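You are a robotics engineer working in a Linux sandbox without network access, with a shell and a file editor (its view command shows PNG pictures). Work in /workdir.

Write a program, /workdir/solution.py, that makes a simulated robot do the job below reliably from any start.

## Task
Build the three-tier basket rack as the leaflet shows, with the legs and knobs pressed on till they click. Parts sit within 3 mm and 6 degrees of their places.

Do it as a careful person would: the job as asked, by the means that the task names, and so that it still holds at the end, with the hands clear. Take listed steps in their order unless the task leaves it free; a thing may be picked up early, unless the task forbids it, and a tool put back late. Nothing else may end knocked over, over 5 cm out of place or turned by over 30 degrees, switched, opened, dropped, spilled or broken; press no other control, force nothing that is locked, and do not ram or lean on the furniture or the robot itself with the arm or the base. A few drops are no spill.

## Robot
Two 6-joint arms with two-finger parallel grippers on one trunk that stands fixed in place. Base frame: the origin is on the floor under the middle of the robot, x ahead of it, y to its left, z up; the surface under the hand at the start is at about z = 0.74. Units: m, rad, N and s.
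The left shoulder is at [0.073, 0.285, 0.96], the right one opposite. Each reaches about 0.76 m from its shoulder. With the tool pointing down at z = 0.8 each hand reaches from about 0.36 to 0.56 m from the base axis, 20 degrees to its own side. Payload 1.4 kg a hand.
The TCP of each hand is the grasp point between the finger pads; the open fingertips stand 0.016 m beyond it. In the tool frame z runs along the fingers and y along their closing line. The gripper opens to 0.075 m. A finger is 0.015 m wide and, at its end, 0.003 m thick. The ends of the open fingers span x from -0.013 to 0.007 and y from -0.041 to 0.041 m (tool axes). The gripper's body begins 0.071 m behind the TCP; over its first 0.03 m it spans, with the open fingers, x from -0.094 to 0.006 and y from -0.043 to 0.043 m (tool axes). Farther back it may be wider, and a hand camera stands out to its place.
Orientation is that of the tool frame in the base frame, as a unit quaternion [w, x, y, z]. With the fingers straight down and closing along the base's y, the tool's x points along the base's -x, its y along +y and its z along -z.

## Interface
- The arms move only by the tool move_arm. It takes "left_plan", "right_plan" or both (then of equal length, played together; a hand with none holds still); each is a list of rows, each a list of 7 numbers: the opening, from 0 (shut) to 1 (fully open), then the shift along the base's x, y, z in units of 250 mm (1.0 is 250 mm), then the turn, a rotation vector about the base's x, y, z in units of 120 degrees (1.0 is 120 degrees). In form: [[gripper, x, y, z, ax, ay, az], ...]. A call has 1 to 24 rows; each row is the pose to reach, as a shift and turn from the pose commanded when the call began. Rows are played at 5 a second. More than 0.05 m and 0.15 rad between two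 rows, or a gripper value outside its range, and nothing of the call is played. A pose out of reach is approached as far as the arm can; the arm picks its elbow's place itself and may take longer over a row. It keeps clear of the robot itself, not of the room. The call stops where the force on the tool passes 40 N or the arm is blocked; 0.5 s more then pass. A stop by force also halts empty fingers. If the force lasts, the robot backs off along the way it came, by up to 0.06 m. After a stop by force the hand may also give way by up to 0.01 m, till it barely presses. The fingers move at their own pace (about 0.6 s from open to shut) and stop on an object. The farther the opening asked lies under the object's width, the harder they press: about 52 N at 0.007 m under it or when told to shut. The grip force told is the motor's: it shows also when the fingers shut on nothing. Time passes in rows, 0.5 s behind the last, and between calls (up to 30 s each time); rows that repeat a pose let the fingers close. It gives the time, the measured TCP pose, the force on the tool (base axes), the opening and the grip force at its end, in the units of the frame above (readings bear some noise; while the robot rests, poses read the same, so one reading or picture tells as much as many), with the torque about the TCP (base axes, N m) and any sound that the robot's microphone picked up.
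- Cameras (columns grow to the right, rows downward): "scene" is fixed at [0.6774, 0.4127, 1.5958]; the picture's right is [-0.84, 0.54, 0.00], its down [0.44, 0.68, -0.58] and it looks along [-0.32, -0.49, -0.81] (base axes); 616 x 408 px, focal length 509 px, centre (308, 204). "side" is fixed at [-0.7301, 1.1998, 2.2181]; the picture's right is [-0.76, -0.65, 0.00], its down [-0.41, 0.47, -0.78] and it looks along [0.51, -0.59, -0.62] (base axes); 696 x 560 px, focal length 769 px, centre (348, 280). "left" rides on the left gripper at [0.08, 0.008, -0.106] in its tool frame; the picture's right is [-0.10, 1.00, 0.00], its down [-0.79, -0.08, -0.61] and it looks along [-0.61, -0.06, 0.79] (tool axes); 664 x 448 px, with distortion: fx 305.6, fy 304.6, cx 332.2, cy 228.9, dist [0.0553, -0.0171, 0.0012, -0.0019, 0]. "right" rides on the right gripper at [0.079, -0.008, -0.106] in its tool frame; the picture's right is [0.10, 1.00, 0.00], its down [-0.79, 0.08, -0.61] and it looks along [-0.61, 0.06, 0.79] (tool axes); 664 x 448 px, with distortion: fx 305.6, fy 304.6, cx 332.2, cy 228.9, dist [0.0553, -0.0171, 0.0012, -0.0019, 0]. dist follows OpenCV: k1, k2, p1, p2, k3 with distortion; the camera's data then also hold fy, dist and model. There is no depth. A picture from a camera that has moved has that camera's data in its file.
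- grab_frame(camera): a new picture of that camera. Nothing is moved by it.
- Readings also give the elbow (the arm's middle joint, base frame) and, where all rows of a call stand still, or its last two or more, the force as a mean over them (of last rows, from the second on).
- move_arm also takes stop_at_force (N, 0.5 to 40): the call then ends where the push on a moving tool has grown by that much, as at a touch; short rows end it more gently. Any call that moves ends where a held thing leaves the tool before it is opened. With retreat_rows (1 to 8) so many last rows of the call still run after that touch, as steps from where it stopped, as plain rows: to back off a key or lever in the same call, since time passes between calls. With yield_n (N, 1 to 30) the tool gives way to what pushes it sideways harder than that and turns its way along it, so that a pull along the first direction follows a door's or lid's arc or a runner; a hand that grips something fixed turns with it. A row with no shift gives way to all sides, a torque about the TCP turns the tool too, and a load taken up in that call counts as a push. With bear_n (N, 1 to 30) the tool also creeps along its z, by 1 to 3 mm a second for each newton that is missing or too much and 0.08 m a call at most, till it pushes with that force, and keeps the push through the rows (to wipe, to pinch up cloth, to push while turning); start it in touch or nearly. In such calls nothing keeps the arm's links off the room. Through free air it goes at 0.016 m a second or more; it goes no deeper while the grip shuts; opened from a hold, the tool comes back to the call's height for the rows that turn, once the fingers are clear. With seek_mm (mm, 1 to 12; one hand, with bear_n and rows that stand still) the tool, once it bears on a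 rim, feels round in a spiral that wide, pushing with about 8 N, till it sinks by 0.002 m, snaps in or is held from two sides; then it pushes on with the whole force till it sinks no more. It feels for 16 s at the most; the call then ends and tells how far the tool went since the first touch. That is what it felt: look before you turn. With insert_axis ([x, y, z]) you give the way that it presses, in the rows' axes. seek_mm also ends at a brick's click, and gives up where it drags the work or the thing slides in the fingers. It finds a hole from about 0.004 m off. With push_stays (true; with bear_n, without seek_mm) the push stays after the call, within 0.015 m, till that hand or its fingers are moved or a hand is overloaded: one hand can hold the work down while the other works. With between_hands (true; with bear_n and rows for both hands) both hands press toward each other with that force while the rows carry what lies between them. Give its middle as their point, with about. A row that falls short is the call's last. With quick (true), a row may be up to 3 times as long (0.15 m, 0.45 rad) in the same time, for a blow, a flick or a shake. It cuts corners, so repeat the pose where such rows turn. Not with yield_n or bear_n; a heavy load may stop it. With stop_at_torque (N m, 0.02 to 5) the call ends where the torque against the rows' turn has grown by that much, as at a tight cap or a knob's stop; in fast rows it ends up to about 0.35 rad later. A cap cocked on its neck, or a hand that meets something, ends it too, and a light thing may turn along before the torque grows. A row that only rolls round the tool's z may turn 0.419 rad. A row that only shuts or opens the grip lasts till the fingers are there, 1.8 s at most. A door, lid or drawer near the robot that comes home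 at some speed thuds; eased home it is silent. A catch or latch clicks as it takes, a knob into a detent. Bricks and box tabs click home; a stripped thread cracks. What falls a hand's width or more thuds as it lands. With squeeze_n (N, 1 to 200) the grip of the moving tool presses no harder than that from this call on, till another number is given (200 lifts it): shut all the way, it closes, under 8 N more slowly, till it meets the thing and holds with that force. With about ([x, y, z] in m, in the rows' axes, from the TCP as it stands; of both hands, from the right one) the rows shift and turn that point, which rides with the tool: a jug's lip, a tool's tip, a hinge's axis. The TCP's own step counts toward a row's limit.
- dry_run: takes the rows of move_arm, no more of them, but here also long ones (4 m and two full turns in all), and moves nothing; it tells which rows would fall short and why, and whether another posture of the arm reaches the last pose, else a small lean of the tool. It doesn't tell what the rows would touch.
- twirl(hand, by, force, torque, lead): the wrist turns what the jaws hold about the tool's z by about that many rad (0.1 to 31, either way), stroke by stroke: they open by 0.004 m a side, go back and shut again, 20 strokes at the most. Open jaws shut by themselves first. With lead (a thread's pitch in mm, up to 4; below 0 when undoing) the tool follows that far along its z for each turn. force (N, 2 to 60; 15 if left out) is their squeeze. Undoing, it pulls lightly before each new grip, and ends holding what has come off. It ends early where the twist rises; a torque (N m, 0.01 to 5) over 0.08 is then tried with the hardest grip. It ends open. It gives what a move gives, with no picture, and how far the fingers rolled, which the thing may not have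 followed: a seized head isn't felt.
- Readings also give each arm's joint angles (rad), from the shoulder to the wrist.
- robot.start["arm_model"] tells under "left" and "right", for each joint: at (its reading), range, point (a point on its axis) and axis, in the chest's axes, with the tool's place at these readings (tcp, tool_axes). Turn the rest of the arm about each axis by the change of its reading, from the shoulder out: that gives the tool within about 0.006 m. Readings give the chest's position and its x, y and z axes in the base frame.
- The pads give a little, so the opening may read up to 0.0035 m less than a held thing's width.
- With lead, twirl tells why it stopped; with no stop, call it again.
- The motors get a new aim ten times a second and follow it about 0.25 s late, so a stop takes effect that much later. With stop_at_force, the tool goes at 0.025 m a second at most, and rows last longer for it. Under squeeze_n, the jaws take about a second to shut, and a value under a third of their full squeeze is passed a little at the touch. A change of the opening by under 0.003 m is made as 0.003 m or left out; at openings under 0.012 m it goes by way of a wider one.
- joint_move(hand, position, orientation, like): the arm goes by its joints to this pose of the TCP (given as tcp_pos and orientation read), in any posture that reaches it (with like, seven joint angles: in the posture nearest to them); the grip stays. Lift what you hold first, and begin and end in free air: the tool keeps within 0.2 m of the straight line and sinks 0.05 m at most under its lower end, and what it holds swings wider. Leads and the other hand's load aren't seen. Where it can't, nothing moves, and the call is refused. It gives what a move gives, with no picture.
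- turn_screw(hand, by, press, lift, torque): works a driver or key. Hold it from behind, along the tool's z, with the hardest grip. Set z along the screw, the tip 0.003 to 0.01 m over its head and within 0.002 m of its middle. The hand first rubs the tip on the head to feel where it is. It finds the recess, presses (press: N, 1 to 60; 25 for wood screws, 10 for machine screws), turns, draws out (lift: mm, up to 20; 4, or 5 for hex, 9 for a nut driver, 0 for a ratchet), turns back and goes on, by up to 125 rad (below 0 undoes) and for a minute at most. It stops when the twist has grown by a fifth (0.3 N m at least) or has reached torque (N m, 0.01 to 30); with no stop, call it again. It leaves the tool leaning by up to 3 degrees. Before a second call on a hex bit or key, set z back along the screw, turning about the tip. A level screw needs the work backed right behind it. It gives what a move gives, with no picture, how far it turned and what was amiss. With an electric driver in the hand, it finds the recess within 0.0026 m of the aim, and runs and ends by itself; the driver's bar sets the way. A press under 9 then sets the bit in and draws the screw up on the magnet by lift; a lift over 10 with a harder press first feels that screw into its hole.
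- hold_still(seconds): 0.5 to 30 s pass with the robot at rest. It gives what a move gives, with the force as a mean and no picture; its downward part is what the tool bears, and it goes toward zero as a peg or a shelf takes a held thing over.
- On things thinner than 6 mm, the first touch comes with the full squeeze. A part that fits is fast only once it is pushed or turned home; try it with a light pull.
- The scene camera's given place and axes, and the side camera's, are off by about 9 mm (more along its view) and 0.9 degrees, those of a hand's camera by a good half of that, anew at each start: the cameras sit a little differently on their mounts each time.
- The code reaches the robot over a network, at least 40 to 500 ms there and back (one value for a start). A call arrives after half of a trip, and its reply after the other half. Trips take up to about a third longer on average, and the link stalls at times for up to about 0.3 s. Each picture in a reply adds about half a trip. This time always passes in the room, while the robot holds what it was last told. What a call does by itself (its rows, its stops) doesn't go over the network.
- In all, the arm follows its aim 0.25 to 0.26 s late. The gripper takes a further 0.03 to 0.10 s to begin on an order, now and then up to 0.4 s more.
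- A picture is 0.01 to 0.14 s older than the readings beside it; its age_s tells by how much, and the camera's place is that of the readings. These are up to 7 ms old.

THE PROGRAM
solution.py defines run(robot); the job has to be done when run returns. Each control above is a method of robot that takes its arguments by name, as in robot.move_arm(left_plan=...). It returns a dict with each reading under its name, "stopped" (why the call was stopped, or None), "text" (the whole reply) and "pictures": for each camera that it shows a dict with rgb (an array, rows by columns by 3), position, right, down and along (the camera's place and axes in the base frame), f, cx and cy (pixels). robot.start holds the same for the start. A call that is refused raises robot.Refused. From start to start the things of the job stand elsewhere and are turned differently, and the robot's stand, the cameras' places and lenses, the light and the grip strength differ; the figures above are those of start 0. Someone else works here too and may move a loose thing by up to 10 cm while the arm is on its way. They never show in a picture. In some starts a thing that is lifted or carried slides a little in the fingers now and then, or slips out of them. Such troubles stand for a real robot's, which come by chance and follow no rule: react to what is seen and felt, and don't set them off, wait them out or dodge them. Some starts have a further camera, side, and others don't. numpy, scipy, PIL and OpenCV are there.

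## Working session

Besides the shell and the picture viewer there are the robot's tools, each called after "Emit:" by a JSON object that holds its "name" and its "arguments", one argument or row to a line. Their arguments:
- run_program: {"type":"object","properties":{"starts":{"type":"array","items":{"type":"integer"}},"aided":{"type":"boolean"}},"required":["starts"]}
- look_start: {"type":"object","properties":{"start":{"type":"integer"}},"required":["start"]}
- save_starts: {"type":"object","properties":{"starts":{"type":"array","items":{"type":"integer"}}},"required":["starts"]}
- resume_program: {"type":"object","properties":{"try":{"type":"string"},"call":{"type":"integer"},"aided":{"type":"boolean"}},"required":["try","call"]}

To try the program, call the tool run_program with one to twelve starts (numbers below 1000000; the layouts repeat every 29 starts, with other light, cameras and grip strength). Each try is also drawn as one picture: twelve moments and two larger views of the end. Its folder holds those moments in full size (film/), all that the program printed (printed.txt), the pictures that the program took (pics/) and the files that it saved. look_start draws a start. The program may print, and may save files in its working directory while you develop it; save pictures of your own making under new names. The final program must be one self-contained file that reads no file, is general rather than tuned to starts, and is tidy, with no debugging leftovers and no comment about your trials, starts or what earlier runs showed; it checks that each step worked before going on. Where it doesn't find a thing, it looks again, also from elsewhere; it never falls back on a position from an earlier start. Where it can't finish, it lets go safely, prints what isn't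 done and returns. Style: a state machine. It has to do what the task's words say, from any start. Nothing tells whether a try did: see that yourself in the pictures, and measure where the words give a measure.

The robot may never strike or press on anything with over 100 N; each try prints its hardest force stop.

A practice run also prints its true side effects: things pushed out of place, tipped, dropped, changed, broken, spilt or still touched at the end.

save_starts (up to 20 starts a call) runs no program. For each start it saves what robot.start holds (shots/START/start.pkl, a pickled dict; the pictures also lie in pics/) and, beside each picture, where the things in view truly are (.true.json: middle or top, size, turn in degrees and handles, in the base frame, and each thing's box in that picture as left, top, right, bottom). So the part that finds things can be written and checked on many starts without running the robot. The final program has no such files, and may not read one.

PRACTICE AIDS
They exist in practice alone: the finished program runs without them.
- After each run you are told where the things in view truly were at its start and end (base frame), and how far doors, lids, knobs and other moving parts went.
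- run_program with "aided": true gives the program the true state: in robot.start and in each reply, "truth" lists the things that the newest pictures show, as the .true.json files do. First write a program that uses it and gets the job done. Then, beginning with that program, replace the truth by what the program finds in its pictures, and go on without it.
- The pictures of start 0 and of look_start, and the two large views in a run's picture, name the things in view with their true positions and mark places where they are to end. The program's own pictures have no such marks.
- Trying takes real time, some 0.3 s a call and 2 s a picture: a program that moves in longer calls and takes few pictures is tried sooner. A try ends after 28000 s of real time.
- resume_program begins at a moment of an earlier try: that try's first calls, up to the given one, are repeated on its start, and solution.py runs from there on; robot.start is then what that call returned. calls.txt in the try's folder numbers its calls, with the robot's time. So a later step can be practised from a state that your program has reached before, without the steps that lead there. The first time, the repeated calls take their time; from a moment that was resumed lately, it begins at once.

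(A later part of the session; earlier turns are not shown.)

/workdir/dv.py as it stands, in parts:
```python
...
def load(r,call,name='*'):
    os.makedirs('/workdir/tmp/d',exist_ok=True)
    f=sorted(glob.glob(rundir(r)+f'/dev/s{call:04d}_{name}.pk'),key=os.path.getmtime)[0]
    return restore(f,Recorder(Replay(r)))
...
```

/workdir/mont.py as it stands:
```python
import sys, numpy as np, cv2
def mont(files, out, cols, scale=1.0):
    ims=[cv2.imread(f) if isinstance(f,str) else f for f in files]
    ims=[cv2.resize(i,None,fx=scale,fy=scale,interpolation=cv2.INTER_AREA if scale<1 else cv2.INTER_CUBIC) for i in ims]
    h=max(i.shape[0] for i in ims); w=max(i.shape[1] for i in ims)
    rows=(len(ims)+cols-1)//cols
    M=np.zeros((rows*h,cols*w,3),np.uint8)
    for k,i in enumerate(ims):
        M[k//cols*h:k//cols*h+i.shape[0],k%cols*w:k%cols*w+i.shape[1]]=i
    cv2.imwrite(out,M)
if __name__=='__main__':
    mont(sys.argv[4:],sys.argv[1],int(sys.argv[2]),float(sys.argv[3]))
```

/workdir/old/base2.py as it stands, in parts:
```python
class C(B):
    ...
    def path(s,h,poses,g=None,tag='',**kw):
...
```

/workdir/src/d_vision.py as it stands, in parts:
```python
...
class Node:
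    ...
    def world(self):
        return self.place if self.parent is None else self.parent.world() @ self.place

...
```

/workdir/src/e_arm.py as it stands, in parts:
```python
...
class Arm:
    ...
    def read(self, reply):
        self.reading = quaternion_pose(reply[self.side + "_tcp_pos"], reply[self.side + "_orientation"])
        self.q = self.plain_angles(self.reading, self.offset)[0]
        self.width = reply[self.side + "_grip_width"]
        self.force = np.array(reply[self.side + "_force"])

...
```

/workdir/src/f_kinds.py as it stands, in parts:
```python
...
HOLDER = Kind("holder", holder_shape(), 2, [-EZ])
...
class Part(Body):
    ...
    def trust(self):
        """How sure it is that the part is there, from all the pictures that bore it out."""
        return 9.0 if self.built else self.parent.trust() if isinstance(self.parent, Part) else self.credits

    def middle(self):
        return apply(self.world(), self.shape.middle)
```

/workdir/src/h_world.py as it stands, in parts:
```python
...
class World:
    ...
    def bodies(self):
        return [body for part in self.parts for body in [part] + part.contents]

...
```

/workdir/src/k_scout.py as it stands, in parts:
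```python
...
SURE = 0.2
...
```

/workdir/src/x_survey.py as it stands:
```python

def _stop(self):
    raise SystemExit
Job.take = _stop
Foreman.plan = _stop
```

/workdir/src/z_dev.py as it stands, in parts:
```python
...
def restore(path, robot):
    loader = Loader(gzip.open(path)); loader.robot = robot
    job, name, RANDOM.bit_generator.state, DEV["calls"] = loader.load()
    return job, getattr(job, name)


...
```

```bash
cd /workdir && mv src/x_survey.py old/ && ls shots | head -40 | tr '\n' ' ' && ls shots/0 shots/0/pics && python3 - <<'E'
import glob,json
print(open(glob.glob('/workdir/shots/0/pics/*scene.true.json')[0]).read()[:1500])
E
cat src/e_arm.py; ls runs/021_start15/dev | grep pk; ls runs/019_start3/dev | grep '^s' | head -20
```

```text
0 1 10 11 12 13 14 15 16 17 18 19 2 20 21 22 23 24 25 26 27 28 3 4 5 6 7 8 9 shots/0:
pics
start.pkl

shots/0/pics:
000_left.json
000_left.png
000_left.true.json
000_right.json
000_right.png
000_right.true.json
000_scene.json
000_scene.png
000_scene.true.json
000_side.json
000_side.png
000_side.true.json
{"time_s": 0.0, "things": [{"name": "rack basket", "centre": [0.55, -0.167, 0.767], "size": [0.202, 0.142, 0.054], "yaw": 7.0, "tilt": 0, "foot_top_z": [0.74, 0.794], "box": [129, 173, 254, 282]}, {"name": "basket divider", "centre": [0.323, -0.541, 0.771], "size": [0.121, 0.003, 0.046], "yaw": -81.0, "tilt": 0, "foot_top_z": [0.748, 0.794], "box": [193, 60, 224, 92]}, {"name": "rack basket", "centre": [0.544, 0.158, 0.767], "size": [0.202, 0.142, 0.054], "yaw": 138.0, "tilt": 0, "foot_top_z": [0.74, 0.794], "box": [214, 307, 347, 408]}, {"name": "basket divider", "centre": [0.359, -0.535, 0.771], "size": [0.121, 0.003, 0.046], "yaw": -81.0, "tilt": 0, "foot_top_z": [0.748, 0.794], "box": [181, 67, 212, 99]}, {"name":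 "rack basket", "centre": [0.544, -0.395, 0.767], "size": [0.202, 0.142, 0.054], "yaw": -102.0, "tilt": 0, "foot_top_z": [0.74, 0.794], "box": [107, 106, 192, 200]}, {"name": "basket divider", "centre": [0.394, -0.529, 0.771], "size": [0.121, 0.003, 0.046], "yaw": -81.0, "tilt": 0, "foot_top_z": [0.748, 0.794], "box": [168, 73, 200, 105]}, {"name": "cutlery cup", "centre": [0.329, -0.378, 0.762], "size": [0.058, 0.043, 0.045], "yaw": -55.0, "tilt": 0, "foot_top_z": [0.74, 0.785], "box": [222, 105, 255, 133]}, {"name": "cutlery cup", "centre": [0.369, -0.158, 0.762], "size": [0.058, 0.043, 0.045], "yaw": 148.0, "tilt": 0, "foot_top_z": [0.74, 0.785], "box": [259, 174, 288, 204]}, {"name": "rack leg", "centre": [0.445, -0.022, 0.75], "size": [0.02, 0.02, 0.072], "y


# ---------------------------------------------------------------- the arms

OPEN = 0.075
# What parts the true tool from the motors' readings: six joint offsets, the sag of two wrist joints, the shift and
# lean of the arm's foot, and the shift of the TCP. These are the values expected before anything has been seen.
FAULT_MEAN = np.array([0, 6, 0, 0, 0, 0, 10, 4.5, 0, 0, 0, 0, -14, 0, 0, 0]) * 1e-3
FAULT_SPREAD = np.array([5, 7, 5, 40, 22, 30, 3, 2, 8, 4, 3, 4, 5, 1, 0.5, 1]) * 1e-3
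JOINT_PLAY = np.array([2.2, 0.8, 0.8, 1.2, 1.0, 0.8]) * 1e-3
STIFFNESS = np.array([80.0, 80.0, 80.0, 10.0, 10.0, 10.0])
FRICTION = np.array([4, 14, 9, 11, 7, 6]) * 1e-3
SAG = np.array([0, 4, -3, 5.5, 0, 0]) * 1e-3


def hand_balls():
    """Balls (x, y, z, radius, side) that fill the gripper; those with a side ride on that finger."""
    balls = []
    for z, step in ((13.2, 3.5), (9, 4.5), (4, 6), (-2, 7), (-10, 8), (-20, 10), (-32, 13), (-46, 17), (-60, 22)):
        back, front, inner, outer = (np.interp(z, FINGER[:, 0], FINGER[:, k]) for k in range(1, 5))
        radius = max((outer - inner) / 2, 1.6) + max(0.0, -z - 15) * 0.06
        for x in np.linspace(back + radius * 0.7, front - radius * 0.7, round((front - back - radius) / step) + 1):
            balls += [(x, side * (inner + radius), z, radius, side) for side in (-1, 1)]
    balls += [(x, y, -84, 23, 0) for x in (-80, -56, -32, -8) for y in (-29, 0, 29)]
    balls += [(-44, 0, z, 42, 0) for z in (-110, -140, -175)]
    balls += [(-80, 0, -112, 25, 0), (82, 0, -110, 28, 0), (50, 0, -116, 16, 0), (28, 0, -118, 16, 0), (6, 0, -120, 16, 0)]
    return np.array(balls) * [MM, MM, MM, MM, 1]


HAND = hand_balls()
LINK_RADII = np.array([52, 52, 52, 48, 48, 48, 50, 60, 54, 54]) * MM
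NO_LOAD = np.zeros((0, 3))


def gripper_balls(tools, opening):
    """Centres of the gripper's balls for an array of tool poses."""
    centres = HAND[:, :3] + np.multiply.outer(np.multiply.outer(opening, HAND[:, 4]) / 2, EY)
    return centres @ np.swapaxes(tools[..., :3, :3], -1, -2) + tools[..., None, :3, 3]


class Arm:
    """One arm. Its angles are azimuth, three pitches, swing and roll: R = Rz Ry Ry Ry Rx Rz."""

    def __init__(self, side, start):
        self.side = side
        model, real = start["arm_model"][side], [0, 1, 3, 4, 5, 6]
        chest = np.array(start["chest position"])
        point, axis = np.array(model["point"])[real] + chest, unit(np.array(model["axis"], float)[real])
        tool = pose(np.array(model["tcp"]) + chest, Rotation.from_matrix(np.array(model["tool_axes"]).T).as_matrix())
        hub = point[5] + axis[5] * ((point[4] - point[5]) @ axis[5])
        self.foot = np.append(point[0, :2], point[1, 2])
        self.lengths = np.linalg.norm(np.diff([self.foot, point[1], point[2], point[3], hub], axis=0), axis=1)
        self.offset = tool[:3, :3].T @ (tool[:3, 3] - hub)
        self.faults = FAULT_MEAN.copy()
        at = self.plain_angles(tool, self.offset)[0]
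        signs = np.sign((self.jacobian(at)[3:].T * axis).sum(1))
        spans = np.array(model["range"])[real] - np.array(model["at"])[real][:, None]
        self.limits = np.sort(at[:, None] + signs[:, None] * spans, axis=1)
        self.read(start)
        self.aim = self.q.copy()
        self.opening = self.width
        self.trim, self.sag = np.eye(4), SAG
        self.adrift = False
        self.node = Node(self.tool(self.q))
        self.pinch = Node(np.eye(4), self.node)
        self.mount = self.held = self.grasp = self.other = None
        out = np.sign(self.foot[1])
        self.parking = self.solve(pose((0.29, out * 0.34, 1.07), turns(out * 0.17, 2) @ turns(2.95, 1)))[0]

    def read(self, reply):
        self.reading = quaternion_pose(reply[self.side + "_tcp_pos"], reply[self.side + "_orientation"])
        self.q = self.plain_angles(self.reading, self.offset)[0]
        self.width = reply[self.side + "_grip_width"]
        self.force = np.array(reply[self.side + "_force"])

    def plain_frames(self, q, offset):
        """Shoulder, elbow, wrist and hub points, the wrist's axes and the tool's pose, for an array of angles."""
        out = np.stack([np.cos(q[..., 0]), np.sin(q[..., 0]), np.zeros_like(q[..., 0])], -1)
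        points = [self.foot + self.lengths[0] * out]
        pitches = np.cumsum(q[..., 1:4], -1)
        for k in range(3):
            pitch = pitches[..., k, None]
            points.append(points[-1] + self.lengths[k + 1] * (np.sin(pitch) * out + np.cos(pitch) * EZ))
        wrist = turns(q[..., 0], 2) @ turns(pitches[..., 2], 1)
        axes = wrist @ turns(q[..., 4], 0) @ turns(q[..., 5], 2)
        return points, wrist, poses(points[-1] + axes @ offset, axes)

    def plain_angles(self, tools, offset):
        """Angles for an array of tool poses, and how far the elbow could still stretch."""
        hub = tools[..., :3, 3] - tools[..., :3, :3] @ offset - self.foot
        azimuth = np.arctan2(hub[..., 1], hub[..., 0])
        m = turns(-azimuth, 2) @ tools[..., :3, :3]
        pitch = np.arctan2(m[..., 0, 2], m[..., 2, 2]) % (2 * math.pi)
        near, upper, fore, link = self.lengths
        x = np.hypot(hub[..., 0], hub[..., 1]) - near - link * np.sin(pitch)
        z = hub[..., 2] - link * np.cos(pitch)
        elbow = np.arccos(np.clip((x * x + z * z - upper ** 2 - fore ** 2) / (2 * upper * fore), -1, 1))
        shoulder = np.arctan2(x, z) - np.arctan2(fore * np.sin(elbow), upper + fore * np.cos(elbow))
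        return np.stack([azimuth, shoulder, elbow, pitch - shoulder - elbow, -np.arcsin(np.clip(m[..., 1, 2], -1, 1)),
                         np.arctan2(m[..., 1, 0], m[..., 1, 1])], -1), upper + fore - np.hypot(x, z)

    def commanded(self, q):
        return self.plain_frames(q, self.offset)[2]

    def bend(self, q):
        """How far the links stand from what the motors read."""
        pitch = q[..., 1:4].sum(-1)
        bend = np.zeros(q.shape) + self.faults[:6]
        bend[..., 3] += self.faults[6] * np.sin(pitch)
        bend[..., 4] += self.faults[7] * np.sin(q[..., 4]) * np.cos(pitch)
        return bend

    def stand(self):
        lean = rot(np.append(self.faults[11:13], 0))
        return pose(self.foot + self.faults[8:11] - lean @ self.foot, lean)

    def tool(self, q):
        """Where the tool truly is at these motor angles."""
        return self.stand() @ self.plain_frames(q + self.bend(q), self.offset + self.faults[13:])[2]

    def solve(self, tools):
        """Motor angles for an array of true tool poses, and their least distance from a limit."""
        q, stretch = self.plain_angles(inv(self.stand()) @ tools, self.offset + self.faults[13:])
        q = q - self.bend(q)
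        return q, np.minimum(np.minimum(self.slack(q), stretch * 25), 1.3 - np.abs(q[..., 4]))

    def jacobian(self, q, point=None):
        points, wrist, tool = self.plain_frames(q, self.offset)
        axes = np.stack([np.zeros_like(points[0]) + EZ] + [wrist[..., 1]] * 3 + [wrist[..., 0], tool[..., :3, 2]], -2)
        origins = np.stack([np.zeros_like(points[0]) + self.foot] + points + points[-1:], -2)
        levers = (tool[..., :3, 3] if point is None else point)[..., None, :] - origins
        return np.swapaxes(np.concatenate([cross(axes, levers), axes], -1), -1, -2)

    def pushing(self, q, point, force):
        """How far beyond these angles the motors must aim for the arm to push with a force at a point."""
        return force @ self.jacobian(q, point)[..., :3, :] / STIFFNESS

    def friction(self, q):
        """How far beyond a joint its motor must aim before it moves; the shoulder's grows with the reach."""
        reach = np.linalg.norm((self.plain_frames(q, self.offset)[0][3] - self.foot)[:2])
        return FRICTION + [0, 0.03 * (reach - 0.33), 0, 0, 0, 0]

    def slack(self, q):
        return np.minimum(q - self.limits[:, 0], self.limits[:, 1] - q).min(-1)

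    def balls(self, q, opening, load=NO_LOAD):
        """Centres and radii of the balls that fill the arm and its load (points in tool axes) for an array of angles."""
        (shoulder, elbow, wrist, hub), axes, tool = self.plain_frames(q + self.bend(q), self.offset + self.faults[13:])
        links = [hub - 0.05 * axes[..., 0], wrist - 0.025 * axes[..., 0]]
        links += [wrist + (elbow - wrist) * f for f in (0, 0.2, 0.4, 0.6, 0.8, 1)]
        links += [elbow + (shoulder - elbow) * f for f in (0.25, 0.5)]
        carried = load @ np.swapaxes(tool[..., :3, :3], -1, -2) + tool[..., None, :3, 3]
        centres = np.concatenate([gripper_balls(tool, opening), np.stack(links, -2), carried], -2)
        return apply(self.stand(), centres), np.concatenate([HAND[:, 3], LINK_RADII, np.zeros(len(load))])

    def load(self):
        return apply(self.pinch.place @ self.held.place, self.held.kind.skin) if self.held else NO_LOAD

    def update(self):
        self.node.place = self.trim @ self.tool(self.q)

    def angles(self, tool):
        """Motor angles for a tool pose near the place that the camera last looked at."""
        return self.solve(inv(self.trim) @ tool)[0]

    def fingers(self):
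        return [Body(FINGERS[side], "black", pose(side * self.width / 2 * EY), self.node) for side in (-1, 1)]

    def gripper(self):
        return self.fingers() + [Body(PALM, "black", np.eye(4), self.node)]


def calibrate(arms, sightings):
    """Fit the arms' faults to sightings (arm, angles, thing, its pose in the tool's axes, covariance there) of things
    that stand still on the bench. Returns the things' poses."""
    things = list(dict.fromkeys(s[2] for s in sightings))
    size = len(FAULT_MEAN)
    x = np.concatenate([arm.faults for arm in arms] + [np.zeros(3 * len(things))])
    roots = []
    for arm, q, thing, seen, covariance in sightings:
        world = arm.tool(q) @ seen
        k = size * len(arms) + 3 * things.index(thing)
        x[k:k + 3] = world[0, 3], world[1, 3], yaw_of(world)
        turn = np.kron(np.eye(2), arm.tool(q)[:3, :3])
        play = arm.jacobian(q, world[:3, 3]) * JOINT_PLAY
        floor = np.diag([0.3 * MM] * 3 + [0.1 * DEG] * 3) ** 2
        roots.append(np.linalg.inv(np.linalg.cholesky(3 * turn @ covariance @ turn.T + play @ play.T + floor)))

    def errors(x):
        for k, arm in enumerate(arms):
            arm.faults = x[size * k:size * (k + 1)]
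        flats = x[size * len(arms):].reshape(-1, 3)
        places = {thing: flat_pose(f[0], f[1], TABLE, f[2]) for thing, f in zip(things, flats)}
        misses = [gap(arm.tool(q) @ seen, places[thing]) for arm, q, thing, seen, _ in sightings]
        for miss in misses:
            miss[5] = wrap(miss[5], math.pi)
        misses = [root @ miss for root, miss in zip(roots, misses)]
        return np.concatenate(misses + [(arm.faults - FAULT_MEAN) / FAULT_SPREAD for arm in arms]), places

    slopes = None
    for k, scale in enumerate((1e3, 30, 15, 8, 5, 4, 4)):
        e = errors(x)[0]
        if k in (0, 2):
            slopes = np.array([(errors(x + 1e-6 * d)[0] - e) / 1e-6 for d in np.eye(len(x))]).T
        weights = np.ones(len(e))
        n = 6 * len(sightings)
        weights[:n] = np.repeat(1 / (1 + (e[:n].reshape(-1, 6) ** 2).sum(1) / scale ** 2), 6)
        x = x - np.linalg.solve(slopes.T @ (slopes * weights[:, None]), slopes.T @ (weights * e))
    return errors(x)[1]
replies.pk
s0000_survey.pk
s0024_decide.pk
s0024_search.pk
s0027_decide.pk
s0027_search.pk
s0030_decide.pk
s0030_search.pk
s0033_decide.pk
s0033_search.pk
s0036_decide.pk
s0036_search.pk
s0038_decide.pk
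s0038_search.pk
s0041_decide.pk
s0041_search.pk
s0043_decide.pk
s0043_search.pk
s0045_decide.pk
s0045_search.pk
s0048_decide.pk
start.pk
s0000_survey.pk
s0022_decide.pk
s0022_search.pk
s0024_decide.pk
s0024_search.pk
s0027_decide.pk
s0027_search.pk
s0030_decide.pk
s0030_search.pk
s0033_decide.pk
s0033_search.pk
s0035_decide.pk
s0035_search.pk
s0038_decide.pk
s0038_search.pk
s0041_decide.pk
s0041_search.pk
s0044_decide.pk
s0044_search.pk
s0047_decide.pk
```

```bash
cd /workdir && cat > sv.py <<'E'
exec(open('dv.py').read())
import json
def surveyed(S):
    for run in ('022','021','020','019'):
        d=f'/workdir/runs/{run}_start{S}'
        if os.path.isdir(d):
            fs=sorted(glob.glob(d+'/dev/s*_take.pk'))
            if fs:
                n=os.path.basename(fs[0])[:5]; f=d+f'/dev/{n}_decide.pk'
            else: f=sorted(glob.glob(d+'/dev/s*_decide.pk'))[-1]
            return f
class NoRobot:
    start={}
def world_of(S): return restore(surveyed(S),NoRobot())[0]
def truth(S):
    out=[]
    for f in glob.glob(f'/workdir/shots/{S}/pics/*.true.json'):
        for t in json.load(open(f))['things']:
            if not any(t['name']==o['name'] and np.allclose(t['centre'],o['centre'],atol=2e-3) for o in out): out.append(t)
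    return out
NAMES={'rack basket':'basket','basket divider':'divider','cutlery cup':'cup','rack leg':'leg','rack knob':'knob'}
E
cat > t1.py <<'E'
exec(open('sv.py').read())
names=set()
for S in range(29):
    job=world_of(S); T=truth(S); names|={t['name'] for t in T}
    B=job.world.bodies(); used=set(); s=''; errs=[]
    for t in T:
        k=next((v for n,v in NAMES.items() if n==t['name'] or v in t['name']),None)
        if not k or 'holder' in t['name']: continue
        c=[(np.linalg.norm((b.middle()-t['centre'])[:2]),i) for i,b in enumerate(B) if b.kind.name==k and i not in used]
        if c and min(c)[0]<0.025:
            used.add(min(c)[1]); b=B[min(c)[1]]; errs.append(min(c)[0])
            if b.trust()<SURE: s+=f' weak:{k}{np.array(t["centre"][:2])}({b.trust():.2f})'
        else: s+=f' MISS:{k}{np.array(t["centre"][:2])}'
    for i,b in enumerate(B):
        if i not in used and b.kind is not HOLDER: s+=f' extra:{b.kind.name}{b.middle()[:2]}({b.trust():.2f})'
    print(S,'looks left',job.looks,'err',round(max(errs)*1e3),s)
print(names)
E
python3 t1.py
```

```text
0 looks left 12 err 11  MISS:basket[ 0.32 -0.54] MISS:basket[ 0.36 -0.54] MISS:basket[ 0.39 -0.53] extra:knob[ 0.28 -0.22](0.88) extra:knob[ 0.27 -0.45](0.84) extra:knob[ 0.35 -0.24](0.60) extra:knob[ 0.42 -0.34](0.73) extra:knob[0.41 0.55](0.06) extra:divider[ 0.4  -0.53](0.47) extra:divider[ 0.36 -0.53](0.47) extra:divider[ 0.33 -0.54](0.47)
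1 looks left 11 err 13  MISS:basket[ 0.37 -0.48] MISS:basket[ 0.4  -0.49] MISS:basket[ 0.44 -0.5 ] extra:knob[ 0.37 -0.35](1.16) extra:knob[ 0.35 -0.18](1.17) extra:knob[ 0.5  -0.54](0.78) extra:knob[ 0.53 -0.46](0.88) extra:divider[ 0.44 -0.5 ](0.50) extra:divider[ 0.4  -0.49](0.50) extra:divider[ 0.37 -0.48](0.50)
2 looks left 9 err 16  MISS:basket[ 0.34 -0.47] MISS:basket[ 0.38 -0.46] MISS:basket[ 0.42 -0.46] extra:leg[0.89 0.64](0.02) extra:knob[ 0.46 -0.32](2.16) extra:knob[ 0.37 -0.35](1.38) extra:knob[ 0.24 -0.27](0.49) extra:divider[ 0.4  -0.46](0.59) extra:divider[ 0.37 -0.47](0.59) extra:divider[ 0.33 -0.47](0.59) extra:knob[ 0.58 -0.19](1.36)
3 looks left 0 err 9  MISS:basket[ 0.34 -0.5 ] MISS:basket[ 0.38 -0.5 ] MISS:basket[ 0.41 -0.5 ] weak:leg[ 0.64 -0.14](0.14) MISS:leg[ 0.31 -0.17] extra:knob[ 0.57 -0.18](1.45) extra:divider[ 0.41 -0.5 ](0.83) extra:divider[ 0.37 -0.5 ](0.83) extra:divider[ 0.34 -0.5 ](0.83) extra:knob[ 0.27 -0.44](1.09) extra:knob[ 0.42 -0.36](1.14) extra:knob[ 0.37 -0.35](1.21) extra:leg[0.87 0.54](0.02)
4 looks left 0 err 6  MISS:basket[ 0.28 -0.44] MISS:basket[ 0.32 -0.43] MISS:basket[ 0.35 -0.42] weak:leg[0.45 0.32](0.16) extra:knob[ 0.61 -0.04](1.48) extra:knob[ 0.5  -0.26](2.24) extra:knob[ 0.62 -0.09](1.69) extra:divider[ 0.35 -0.43](0.60) extra:divider[ 0.31 -0.43](0.60) extra:divider[ 0.28 -0.44](0.60) extra:knob[ 0.29 -0.17](0.92) extra:leg[ 0.71 -0.01](0.03) extra:knob[0.4  0.02](0.18)
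5 looks left 0 err 13  MISS:basket[ 0.36 -0.44] MISS:basket[ 0.4  -0.43] MISS:basket[ 0.43 -0.43] weak:leg[0.35 0.2 ](0.15) extra:knob[ 0.42 -0.12](1.66) extra:knob[ 0.41 -0.59](1.95) extra:divider[ 0.44 -0.43](0.60) extra:divider[ 0.4  -0.44](0.60) extra:divider[ 0.36 -0.44](0.60) extra:knob[ 0.56 -0.35](1.27) extra:knob[ 0.63 -0.36](1.61)
6 looks left 0 err 10  MISS:basket[ 0.33 -0.52] MISS:basket[ 0.36 -0.52] MISS:basket[ 0.4  -0.52] weak:leg[0.55 0.19](0.07) extra:knob[ 0.66 -0.21](2.55) extra:knob[ 0.67 -0.27](2.53) extra:knob[ 0.55 -0.36](3.62) extra:knob[ 0.41 -0.41](2.12) extra:divider[ 0.4  -0.52](0.82) extra:divider[ 0.37 -0.52](0.82) extra:divider[ 0.33 -0.52](0.82) extra:leg[0.63 0.38](0.07)
7 looks left 0 err 10  MISS:basket[ 0.28 -0.37] MISS:basket[ 0.31 -0.37] MISS:basket[ 0.35 -0.38] MISS:leg[0.27 0.23] weak:leg[0.61 0.  ](0.02) extra:knob[0.39 0.05](1.72) extra:divider[ 0.35 -0.38](0.86) extra:divider[ 0.32 -0.37](0.86) extra:divider[ 0.28 -0.37](0.86) extra:knob[ 0.4  -0.53](1.61) extra:knob[ 0.29 -0.05](1.26) extra:knob[ 0.37 -0.18](1.65)
8 looks left 12 err 12  MISS:basket[ 0.39 -0.47] MISS:basket[ 0.43 -0.47] MISS:basket[ 0.46 -0.48] extra:knob[ 0.56 -0.26](1.62) extra:knob[ 0.56 -0.31](1.41) extra:knob[ 0.44 -0.25](0.82) extra:knob[ 0.35 -0.1 ](1.02) extra:divider[ 0.46 -0.49](0.37) extra:divider[ 0.43 -0.48](0.37) extra:divider[ 0.39 -0.47](0.37)
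9 looks left 3 err 17  MISS:basket[ 0.35 -0.33] MISS:basket[ 0.38 -0.33] MISS:basket[ 0.42 -0.34] extra:knob[ 0.43 -0.13](2.95) extra:knob[ 0.4  -0.21](2.73) extra:divider[ 0.41 -0.34](0.75) extra:divider[ 0.38 -0.34](0.75) extra:divider[ 0.34 -0.34](0.75) extra:knob[ 0.4  -0.46](1.52) extra:knob[ 0.55 -0.04](1.56) extra:knob[0.62 0.52](0.07)
10 looks left 12 err 14  MISS:basket[ 0.34 -0.37] MISS:basket[ 0.38 -0.38] MISS:basket[ 0.41 -0.38] extra:knob[ 0.52 -0.18](1.33) extra:knob[0.4 0. ](1.08) extra:knob[ 0.68 -0.05](1.10) extra:knob[ 0.34 -0.18](0.45) extra:knob[0.6  0.54](0.03) extra:divider[ 0.42 -0.38](0.20) extra:divider[ 0.38 -0.37](0.20) extra:divider[ 0.35 -0.37](0.20)
11 looks left 1 err 16  MISS:basket[ 0.43 -0.43] MISS:basket[ 0.47 -0.44] MISS:basket[ 0.5  -0.45] MISS:leg[0.52 0.18] extra:leg[0.55 0.2 ](0.35) extra:knob[ 0.38 -0.39](1.00) extra:knob[ 0.39 -0.13](0.83) extra:knob[ 0.39 -0.46](1.20) extra:knob[ 0.41 -0.26](0.30) extra:divider[ 0.52 -0.44](0.73) extra:divider[ 0.48 -0.44](0.73) extra:divider[ 0.45 -0.43](0.73) extra:knob[0.7  0.51](0.12) extra:leg[0.89 0.63](0.19)
12 looks left 12 err 6  MISS:basket[ 0.31 -0.46] MISS:basket[ 0.35 -0.46] MISS:basket[ 0.39 -0.46] extra:knob[ 0.47 -0.1 ](1.31) extra:divider[ 0.38 -0.46](0.23) extra:divider[ 0.35 -0.46](0.23) extra:divider[ 0.31 -0.46](0.23) extra:knob[ 0.29 -0.31](0.57) extra:knob[ 0.39 -0.59](0.89) extra:knob[ 0.45 -0.36](1.36) extra:leg[0.8  0.59](0.17)
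13 looks left 12 err 22  MISS:basket[ 0.38 -0.48] MISS:basket[ 0.42 -0.47] MISS:basket[ 0.45 -0.47] extra:knob[ 0.42 -0.32](0.96) extra:knob[ 0.55 -0.01](1.01) extra:divider[ 0.46 -0.47](0.42) extra:divider[ 0.43 -0.47](0.42) extra:divider[ 0.39 -0.48](0.42) extra:knob[ 0.33 -0.33](0.30) extra:knob[ 0.69 -0.26](1.03)
14 looks left 9 err 10  MISS:basket[ 0.41 -0.54] MISS:basket[ 0.45 -0.54] MISS:basket[ 0.48 -0.54] extra:knob[ 0.53 -0.04](1.65) extra:divider[ 0.48 -0.54](0.62) extra:divider[ 0.45 -0.54](0.62) extra:divider[ 0.41 -0.54](0.62) extra:knob[ 0.44 -0.41](0.74) extra:knob[ 0.65 -0.33](0.95) extra:knob[ 0.45 -0.27](0.30) extra:knob[0.67 0.41](0.10)
15 looks left 3 err 20  MISS:basket[ 0.33 -0.45] MISS:basket[ 0.37 -0.45] MISS:basket[ 0.41 -0.46] extra:knob[ 0.37 -0.28](1.20) extra:knob[ 0.28 -0.21](0.83) extra:divider[ 0.4  -0.46](0.48) extra:divider[ 0.37 -0.45](0.48) extra:divider[ 0.33 -0.45](0.48) extra:knob[ 0.32 -0.3 ](0.79) extra:knob[ 0.5  -0.42](1.62) extra:leg[0.75 0.01](0.02)
16 looks left 0 err 24  MISS:basket[ 0.38 -0.45] MISS:basket[ 0.41 -0.46] MISS:basket[ 0.45 -0.48] weak:leg[0.57 0.06](0.20) extra:knob[ 0.33 -0.2 ](1.69) extra:knob[ 0.52 -0.24](2.04) extra:knob[ 0.33 -0.08](2.14) extra:knob[ 0.63 -0.17](0.93) extra:divider[ 0.42 -0.49](1.00) extra:divider[ 0.39 -0.47](1.00) extra:divider[ 0.36 -0.45](1.00) extra:knob[0.6  0.53](0.18)
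17 looks left 0 err 14  MISS:basket[ 0.44 -0.34] MISS:basket[ 0.47 -0.35] MISS:basket[ 0.51 -0.36] weak:leg[0.46 0.42](0.03) weak:leg[0.66 0.36](0.00) extra:knob[ 0.42 -0.16](1.16) extra:knob[ 0.4  -0.22](1.47) extra:knob[ 0.73 -0.23](2.36) extra:knob[ 0.62 -0.22](2.00) extra:divider[ 0.51 -0.36](1.13) extra:divider[ 0.48 -0.36](1.13) extra:divider[ 0.44 -0.35](1.13) extra:knob[0.72 0.54](0.16)
18 looks left 0 err 17  MISS:basket[ 0.35 -0.39] MISS:basket[ 0.39 -0.4 ] MISS:basket[ 0.42 -0.41] weak:leg[ 0.66 -0.1 ](0.12) extra:knob[ 0.57 -0.28](2.36) extra:knob[0.35 0.08](1.41) extra:knob[ 0.51 -0.25](2.43) extra:knob[ 0.36 -0.11](1.92) extra:divider[ 0.41 -0.42](1.36) extra:divider[ 0.37 -0.41](1.36) extra:divider[ 0.34 -0.4 ](1.36) extra:leg[0.62 0.54](0.10)
19 looks left 12 err 6  MISS:basket[ 0.36 -0.29] MISS:basket[ 0.39 -0.29] MISS:basket[ 0.43 -0.29] extra:knob[ 0.46 -0.14](1.72) extra:divider[ 0.43 -0.3 ](0.65) extra:divider[ 0.39 -0.3 ](0.65) extra:divider[ 0.36 -0.29](0.65) extra:knob[ 0.36 -0.19](1.62) extra:knob[ 0.5  -0.43](1.68) extra:knob[0.29 0.03](0.95)
20 looks left 1 err 5  MISS:basket[ 0.39 -0.25] MISS:basket[ 0.42 -0.26] MISS:basket[ 0.46 -0.28] extra:divider[ 0.45 -0.28](1.25) extra:divider[ 0.42 -0.27](1.25) extra:divider[ 0.39 -0.25](1.25) extra:knob[ 0.4  -0.06](1.52) extra:knob[ 0.6  -0.13](1.89) extra:knob[ 0.32 -0.14](1.35) extra:knob[ 0.48 -0.4 ](3.13)
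21 looks left 0 err 21  MISS:basket[ 0.36 -0.41] MISS:basket[ 0.4  -0.41] MISS:basket[ 0.44 -0.41] MISS:leg[0.39 0.11] weak:leg[0.34 0.37](0.10) extra:knob[ 0.49 -0.14](1.92) extra:knob[ 0.6  -0.15](1.82) extra:knob[ 0.38 -0.31](1.56) extra:knob[ 0.34 -0.53](1.30) extra:divider[ 0.43 -0.41](0.63) extra:divider[ 0.39 -0.41](0.63) extra:divider[ 0.36 -0.41](0.63)
22 looks left 0 err 5  MISS:basket[ 0.37 -0.31] MISS:basket[ 0.41 -0.31] MISS:basket[ 0.45 -0.31] weak:leg[0.4  0.29](0.11) extra:knob[ 0.48 -0.  ](1.89) extra:knob[ 0.37 -0.21](1.44) extra:knob[ 0.62 -0.22](3.27) extra:divider[ 0.45 -0.31](0.44) extra:divider[ 0.41 -0.31](0.44) extra:divider[ 0.38 -0.31](0.44) extra:knob[ 0.32 -0.35](1.57)
23 looks left 12 err 23  MISS:basket[ 0.41 -0.41] MISS:basket[ 0.45 -0.41] MISS:basket[ 0.49 -0.41] extra:knob[ 0.36 -0.16](1.30) extra:knob[ 0.49 -0.18](1.60) extra:knob[ 0.74 -0.16](1.00) extra:divider[ 0.49 -0.42](0.54) extra:divider[ 0.45 -0.42](0.54) extra:divider[ 0.42 -0.42](0.54) extra:knob[ 0.37 -0.43](0.44) extra:leg[0.86 0.18](0.03)
24 looks left 0 err 10  MISS:basket[ 0.45 -0.3 ] MISS:basket[ 0.49 -0.3 ] MISS:basket[ 0.52 -0.3 ] MISS:leg[0.52 0.05] weak:leg[0.72 0.42](0.11) extra:knob[0.44 0.  ](1.30) extra:knob[ 0.43 -0.05](1.36) extra:knob[0.36 0.  ](1.22) extra:divider[ 0.53 -0.3 ](1.00) extra:divider[ 0.49 -0.3 ](1.00) extra:divider[ 0.46 -0.3 ](1.00) extra:leg[0.55 0.05](0.72) extra:knob[ 0.62 -0.38](1.86)
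25 looks left 0 err 14  MISS:basket[ 0.34 -0.33] MISS:basket[ 0.38 -0.34] MISS:basket[ 0.41 -0.34] weak:leg[0.67 0.09](0.13) extra:knob[ 0.46 -0.09](1.62) extra:knob[ 0.45 -0.18](1.27) extra:knob[0.39 0.02](1.43) extra:divider[ 0.42 -0.34](0.73) extra:divider[ 0.38 -0.34](0.73) extra:divider[ 0.34 -0.33](0.73) extra:knob[ 0.47 -0.51](1.56)
26 looks left 6 err 10  MISS:basket[ 0.32 -0.41] MISS:basket[ 0.35 -0.4 ] MISS:basket[ 0.39 -0.38] extra:knob[ 0.6  -0.24](0.85) extra:knob[ 0.36 -0.01](1.19) extra:knob[ 0.32 -0.08](0.90) extra:knob[ 0.37 -0.28](0.86) extra:divider[ 0.39 -0.38](0.34) extra:divider[ 0.36 -0.4 ](0.34) extra:divider[ 0.33 -0.42](0.34)
27 looks left 6 err 10  MISS:basket[ 0.41 -0.25] MISS:basket[ 0.44 -0.26] MISS:basket[ 0.48 -0.26] extra:knob[0.44 0.11](0.47) extra:knob[0.53 0.08](1.00) extra:knob[ 0.36 -0.38](1.32) extra:divider[ 0.48 -0.27](0.29) extra:divider[ 0.44 -0.26](0.29) extra:divider[ 0.41 -0.25](0.29) extra:knob[ 0.65 -0.45](1.96) extra:leg[0.81 0.18](0.10)
28 looks left 0 err 18  MISS:basket[ 0.39 -0.43] MISS:basket[ 0.43 -0.44] MISS:basket[ 0.46 -0.45] extra:knob[ 0.61 -0.29](2.04) extra:knob[0.44 0.07](2.19) extra:knob[ 0.44 -0.3 ](1.36) extra:knob[ 0.34 -0.3 ](1.61) extra:divider[ 0.46 -0.45](0.11) extra:divider[ 0.42 -0.44](0.11) extra:divider[ 0.39 -0.43](0.11) extra:leg[ 0.72 -0.31](0.08)
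{'basket divider', 'cutlery cup', 'rack leg', 'rack basket'}
```

```bash
cd /workdir && cat src/g_find.py && sed -n 1,140p src/d_vision.py
```

```text
# ---------------------------------------------------------------- finding parts in a picture

BENCH_LOW, BENCH_HIGH = np.array([0.19, -0.78]), np.array([0.87, 0.62])
MADE_OUT = 0.55


def loose(shift, turn, lift=0.7 * MM, lean=0.2 * DEG):
    """Standard deviations of a pose that is free mostly in the plane."""
    return np.array([shift, shift, lift, lean, lean, turn])


class Evidence:
    """How well one picture bears out a body at its pose."""

    def __init__(self, view, body, others):
        match = Match(view, body, others, False)
        self.shown = self.edges = self.fill = self.spill = self.score = 0.0
        if match.outer.sum() < 12:
            return
        relative = inv(view.world()) @ body.world()
        self.shown = len(match.points) / max(len(body.shape.in_sight(inv(relative)[:3, 3])[0]), 1)
        match.search(1.5)
        self.edges = np.average((np.abs(match.errors()) < 1.0) & (match.weights > 0), weights=0.4 + 0.6 * match.outer)
        pixels, normals = view.project(match.in_camera())[match.outer], match.normals[match.outer]
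        like = view.likeness(body.colour)
        self.fill = (sample(like, pixels[:, None] - normals[:, None] * [[2], [3.5], [5]]) > 0).any(1).mean()
        self.spill = (sample(like, pixels[:, None] + normals[:, None] * [[2.5], [4]]) > 0.3).all(1).mean()
        self.score = 0.6 * self.edges + 0.4 * self.fill - 0.5 * self.spill


def lattice(*steps):
    """Nudges on a grid, given by (largest, step) in mm or degrees for each of the six axes, or 0 for none."""
    ticks = [np.arange(-step[0], step[0] + 0.01, step[1]) if step else [0.0] for step in steps]
    return np.stack(np.meshgrid(*ticks), -1).reshape(-1, 6) * ([MM] * 3 + [DEG] * 3)


def locate(view, bodies, free, others, searches):
    """Fit the bodies in several ways from the same start, and keep the fit that bears the first of them out best. A
    search is a reach in pixels, or a lattice of nudges to be tried on the first free node."""
    nodes, best = list(free), None
    priors = [node.place for node in nodes]
    for search in searches:
        spreads, reach = dict(free), search
        if not np.isscalar(search):
            spreads[nodes[0]], reach = np.maximum(free[nodes[0]], search.max(0) / 3), 3
            view.scan(bodies, others, nodes[0], search, spreads[nodes[0]])
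        Fit([view], spreads, bodies, others, reach)
        seen = Evidence(view, bodies[0], others)
        if not best or seen.edges > best[0].edges + 0.04:
            best = seen, [node.place for node in nodes]
        for node, prior in zip(nodes, priors):
            node.place = prior
        if best[0].edges > 0.76:
            break
    for node, place in zip(nodes, best[1] if best[0].edges > MADE_OUT else priors):
        node.place = place
    return best[0]


def unexplained(view, colour, known):
    """The likeness to a colour, without what the known bodies account for or may hide."""
    like = view.likeness(colour)
    for body in known:
        mask = view.silhouette(body.shape, body.world())
        if body.colour == colour:
            like[cv2.dilate(mask, disc(3)) > 0] = 0
        else:
            like[(mask > 0) & (like < 0)] *= 0.3
    return like


class Blob:
    """A patch of one colour, in a window of the picture that is scaled to suit a kind of part."""

    def __init__(self, view, kind, like, mask, floor):
        self.view, self.kind, self.floor = view, kind, floor
        self.centre = np.array([columns.mean(), rows.mean()])
        self.point = view.point_at(self.centre, floor + min(kind.shape.middle[2], 0.02))
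        if self.point is None or (self.point[:2] < BENCH_LOW).any() or (self.point[:2] > BENCH_HIGH).any():
            self.point = None
            return
        seen = apply(inv(view.world()), self.point)
        reach = kind.shape.radius * view.focus[0] * np.linalg.norm(seen) / seen[2] ** 2
        self.scale, self.rim = min(1.0, 36 / reach), disc(int(min(reach, 36) / 6) + 1)
        self.area = len(rows) * self.scale ** 2
        self.low = np.array([columns.min(), rows.min()]) - 1.5 * reach
        size = ((np.array([columns.max(), rows.max()]) + 1.5 * reach - self.low) * self.scale).astype(int)
        near = np.where(cv2.dilate(mask, disc(3)) > 0, like, np.minimum(like, 0))
        to_window = np.c_[np.eye(2) * self.scale, (0.5 - self.low) * self.scale - 0.5]
        self.like, self.unlike = (cv2.warpAffine(cv2.blur(np.maximum(sign * near, 0), (round(1 / self.scale),) * 2),
                                                 to_window, tuple(int(n) for n in size)) for sign in (1, -1))

    def drawn(self, place):
        return self.view.silhouette(self.kind.shape, place, self.scale, self.low, self.like.shape)

    def slid(self, place, start, end):
        """The pose slid along its floor as from one pixel to another."""
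        start, end = (self.view.point_at(pixel, self.point[2]) for pixel in (start, end))
        return None if start is None or end is None else pose(end - start) @ place

    def guess(self, rest, yaw):
        """The pose of this rest and yaw whose silhouette overlaps the patch best, and that overlap."""
        place = flat_pose(self.point[0], self.point[1], self.floor, yaw) @ rest
        for _ in range(2):
            mask = self.drawn(place)
            m = cv2.moments(mask * (self.like + self.unlike + 0.05))
            if m["m00"] < 3 or self.area < 0.15 * m["m00"]:
                return 0.0, place
            centre = self.low + np.array([m["m10"], m["m01"]]) / m["m00"] / self.scale
            place = self.slid(place, centre, self.centre)
            if place is None:
                return 0.0, place
        mask = self.drawn(place)
        wide = cv2.dilate(mask, self.rim)
        x, y, w, h = cv2.boundingRect(wide)
        if w < 3:
            return 0.0, place
        mask, wide = (a[y:y + h, x:x + w].astype(np.float32) for a in (mask, wide))
        inside, wrong, whole = (cv2.matchTemplate(a, b, cv2.TM_CCORR)
                                for a, b in ((self.like, mask), (self.unlike, mask), (self.like, wide)))
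        overlap = inside / (whole + wrong + 0.2 * (mask.sum() - inside - wrong) + 1)
        _, best, _, at = cv2.minMaxLoc(overlap)
        place = self.slid(place, self.centre, self.centre + (np.array(at) - [x, y]) / self.scale)
        return (0.0 if place is None else best), place

    def guesses(self, rests):
        if self.point is None:
            return []
        return [self.guess(rest, yaw) for rest in rests
                for yaw in np.arange(0, 2 * math.pi / (self.kind.fold if abs(rest[2, 2]) > 0.99 else 1), 15 * DEG)]


def floor_under(view, mask, known):
    """The level of the basket's floor, or else the bench, on which a patch of the picture lies."""
    pixel, floors = np.argwhere(mask).mean(0)[::-1], [TABLE]
    for basket in known:
        if basket.kind is BASKET and basket.world()[2, 2] > 0.99:
            floor = basket.world()[2, 3] + FLOOR
            point = view.point_at(pixel, floor + 8 * MM)
            if point is not None and (np.abs(apply(inv(basket.world()), point)[:2]) < POSTS[-1, :2]).all():
                floors.append(floor)
    return max(floors)


def find(view, kind, colour, known, rests=None, free=None, least=0.7, level=TABLE):
    """The parts of a kind that a picture shows besides the known bodies, best first."""
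    found = []
    like = unexplained(view, colour, known)
    if kind is HOLDER:
        like = np.maximum(like, cv2.morphologyEx(np.minimum(like, 1), cv2.MORPH_CLOSE, disc(14)))
    solid = cv2.morphologyEx((like > 0.3).astype(np.uint8), cv2.MORPH_CLOSE, disc(1))
    count, labels, stats, _ = cv2.connectedComponentsWithStats(solid)
    blobs = [(labels == k).astype(np.uint8) for k in range(1, count) if stats[k, 4] > 40]
    while blobs:
        blob = blobs.pop()
        floor = level if kind in (BASKET, HOLDER) else floor_under(view, blob, known)
        options = Blob(view, kind, like, blob, floor).guesses(rests or kind.rests)
        options.sort(key=lambda option: -option[0])
        tried, best = [], None
        for score, place in options:
            if score < max(0.4, options[0][0] - 0.15) or len(tried) == 4:
                break
            if any(abs(place[2, 3] - t[2, 3]) < MM and np.linalg.norm(gap(kind.nearest_spin(place, t), t)[3:]) < 0.45
                   for t in tried):
                continue
            tried.append(place)
            part = Part(kind, colour, place)
            Fit([view], {part: loose(0.01, 0.2) if free is None else free}, [part] + part.contents, known + found,
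                12 if kind.shape.radius > 0.04 else 7)
            seen = Evidence(view, part, known + found + part.contents)
            part.score = seen.score - 0.1 * (1 - seen.shown) - 0.06 * (abs(place[2, 2] - kind.rests[0][2, 2]) > 0.1)
            if seen.shown > 0.4 and part.score > (best.score if best else least):
                part.distance = np.linalg.norm(part.middle() - view.world()[:3, 3]) / seen.shown ** 0.5
                part.place, best = kind.level(part.place, place) if free is None else part.place, part
        if best:
            found.append(best)
            taken = cv2.dilate(view.silhouette(kind.shape, best.place), disc(2)) > 0
            like[taken] = 0
            if (blob[taken] > 0).any() and blob[~taken].sum() > 0.25 * blob[taken].sum():
                blobs.append(blob * ~taken)
    return sorted(found, key=lambda part: -part.score)


# ---------------------------------------------------------------- vision

class Node:
    """A pose, given in its parent's axes or, without a parent, in the base frame."""

    def __init__(self, place, parent=None):
        self.place, self.parent = place, parent

    def world(self):
        return self.place if self.parent is None else self.parent.world() @ self.place

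    def chain(self):
        return [self] + (self.parent.chain() if self.parent else [])

    def attach(self, parent):
        world = self.world()
        self.place, self.parent = world if parent is None else inv(parent.world()) @ world, parent


class Body(Node):
    """A shape of one colour at a pose."""

    def __init__(self, shape, colour, place, parent=None):
        super().__init__(place, parent)
        self.shape, self.colour = shape, colour


def sample(image, pixels):
    pixels = pixels.astype(np.float32)
    return cv2.remap(image, pixels[..., 0], pixels[..., 1], cv2.INTER_LINEAR, borderMode=cv2.BORDER_REPLICATE)


def disc(radius):
    return cv2.getStructuringElement(cv2.MORPH_ELLIPSE, (2 * radius + 1, 2 * radius + 1))


def camera_pose(picture):
    axes = np.array([picture["right"], picture["down"], picture["along"]]).T
    return pose(picture["position"], Rotation.from_matrix(axes).as_matrix())


class View(Node):
    """One picture with its camera's pose and lens."""

    def __init__(self, picture, place, parent=None):
        super().__init__(place, parent)
        self.rgb = np.asarray(picture["rgb"], np.float32)
        self.height, self.width = self.rgb.shape[:2]
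        self.focus = np.array([picture["f"], picture.get("fy", picture["f"])])
        self.centre = np.array([picture["cx"], picture["cy"]]) - 0.5
        self.lens = np.array(picture.get("dist", np.zeros(5)))
        self.open = np.ones((self.height, self.width), np.float32)
        self.table = np.array([150.0, 147.0, 128.0], np.float32)
        self.maps = {}

    def project(self, points):
        """Pixels of points given in the camera's axes."""
        z = np.maximum(points[..., 2], 1e-3)
        x, y = np.clip(points[..., 0] / z, -1.6, 1.6), np.clip(points[..., 1] / z, -1.6, 1.6)
        k1, k2, p1, p2, _ = self.lens
        r2 = x * x + y * y
        k = 1 + k1 * r2 + k2 * r2 * r2
        return np.stack([x * k + 2 * p1 * x * y + p2 * (r2 + 2 * x * x),
                         y * k + p1 * (r2 + 2 * y * y) + 2 * p2 * x * y], -1) * self.focus + self.centre

    def ray(self, pixel):
        """The direction, in the base frame, in which a pixel looks."""
        d = np.append((pixel - self.centre) / self.focus, 1.0)
        for _ in range(4):
            d[:2] += (pixel - self.project(d)) / self.focus
        return self.world()[:3, :3] @ d

    def shown(self, points):
        """Pixels of points given in the camera's axes, and which of them lie in the free part of the picture."""
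        pixels = self.project(points)
        ok = (points[..., 2] > 0.015) & (pixels > 3).all(-1) & (pixels < [self.width - 4, self.height - 4]).all(-1)
        at = pixels[ok].round().astype(int)
        ok[ok] = self.open[at[:, 1], at[:, 0]] > 0
        return pixels, ok

    def silhouette(self, shape, place, scale=1.0, origin=(0, 0), size=None):
        """The mask that a shape at a pose in the base frame covers, in a scaled window of the picture."""
        mask = np.zeros(size or (self.height, self.width), np.uint8)
        points = apply(inv(self.world()) @ place, shape.corners)
        pixels = ((self.project(points) - origin + 0.5) * scale - 0.5) * 16
        start = 0
        for piece in shape.pieces:
            part = slice(start, start + len(piece))
            start += len(piece)
            if points[part, 2].max() > 0.015:
                cv2.fillConvexPoly(mask, cv2.convexHull(pixels[part].astype(np.int32)), 1, cv2.LINE_8, 4)
        return mask

    def cover(self, bodies, margin):
        """Leave out what these bodies hide."""
        for body in bodies:
            self.open[cv2.dilate(self.silhouette(body.shape, body.world()), disc(margin)) > 0] = 0

    def cover_balls(self, centres, radii):
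        for centre, radius in zip(apply(inv(self.world()), centres), radii):
            sin = min(radius / np.linalg.norm(centre), 0.99)
            rim = ring(0, 0, math.sqrt(1 - sin * sin), sin) @ turn_onto(EZ, centre).T
            if rim[:, 2].max() > 0.5:
                cv2.fillConvexPoly(self.open, cv2.convexHull(self.project(rim).astype(np.int32)), 0)

    def point_at(self, pixel, z):
        """Where a pixel's ray meets the level z, or None."""
        eye, ray = self.world()[:3, 3], self.ray(np.asarray(pixel, float))
        return eye + ray * (z - eye[2]) / ray[2] if ray[2] * (z - eye[2]) > 1e-3 else None

    def table_colour(self):
        """The most common colour where the bench should be, or None if too little of it shows."""
        x, y = np.meshgrid(np.arange(0.26, 0.62, 0.005), np.arange(-0.5, 0.4, 0.005))
        grid = np.stack([x.ravel(), y.ravel(), np.full(x.size, TABLE)], 1)
        pixels, ok = self.shown(apply(inv(self.world()), grid))
        if ok.sum() < 800:
            return None
        colours = np.log(sample(cv2.GaussianBlur(self.rgb, (0, 0), 1), pixels[ok][None])[0] + 3)
        hues = colours - colours.mean(1, keepdims=True)
        hue = np.array([0.05, 0.04, -0.09])
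        for limit in (0.15, 0.08, 0.04, 0.03):
            near = np.linalg.norm(hues - hue, axis=1) < limit
            if near.sum() < 300:
                return None
            hue = np.median(hues[near], 0)
        return np.exp(np.median(colours[near], 0)) - 3

    def channels(self):
        """Light, blueness and redness, all 0 for the bench's colour, and the first two for the bench nearby."""
        if "channels" not in self.maps:
            r, g, b = cv2.split(np.log(cv2.GaussianBlur(self.rgb, (0, 0), 0.8) / self.table + 0.06) - 0.058)
            light, blue, red = (r + g + b) / 3, b - (r + g) / 2, r - g
            small = [cv2.resize(c, None, fx=0.25, fy=0.25, interpolation=cv2.INTER_AREA)
                     for c in (light, blue, red, self.open)]
            local = [np.zeros_like(small[0])] * 2
            for limit in (0.045, 0.03, 0.022):
                bench = ((np.abs(small[1] - local[1]) < limit) & (np.abs(small[2]) < 0.04) & (small[3] > 0.9)
                         & (np.abs(small[0] - local[0]) < 8 * limit)).astype(np.float32)
```

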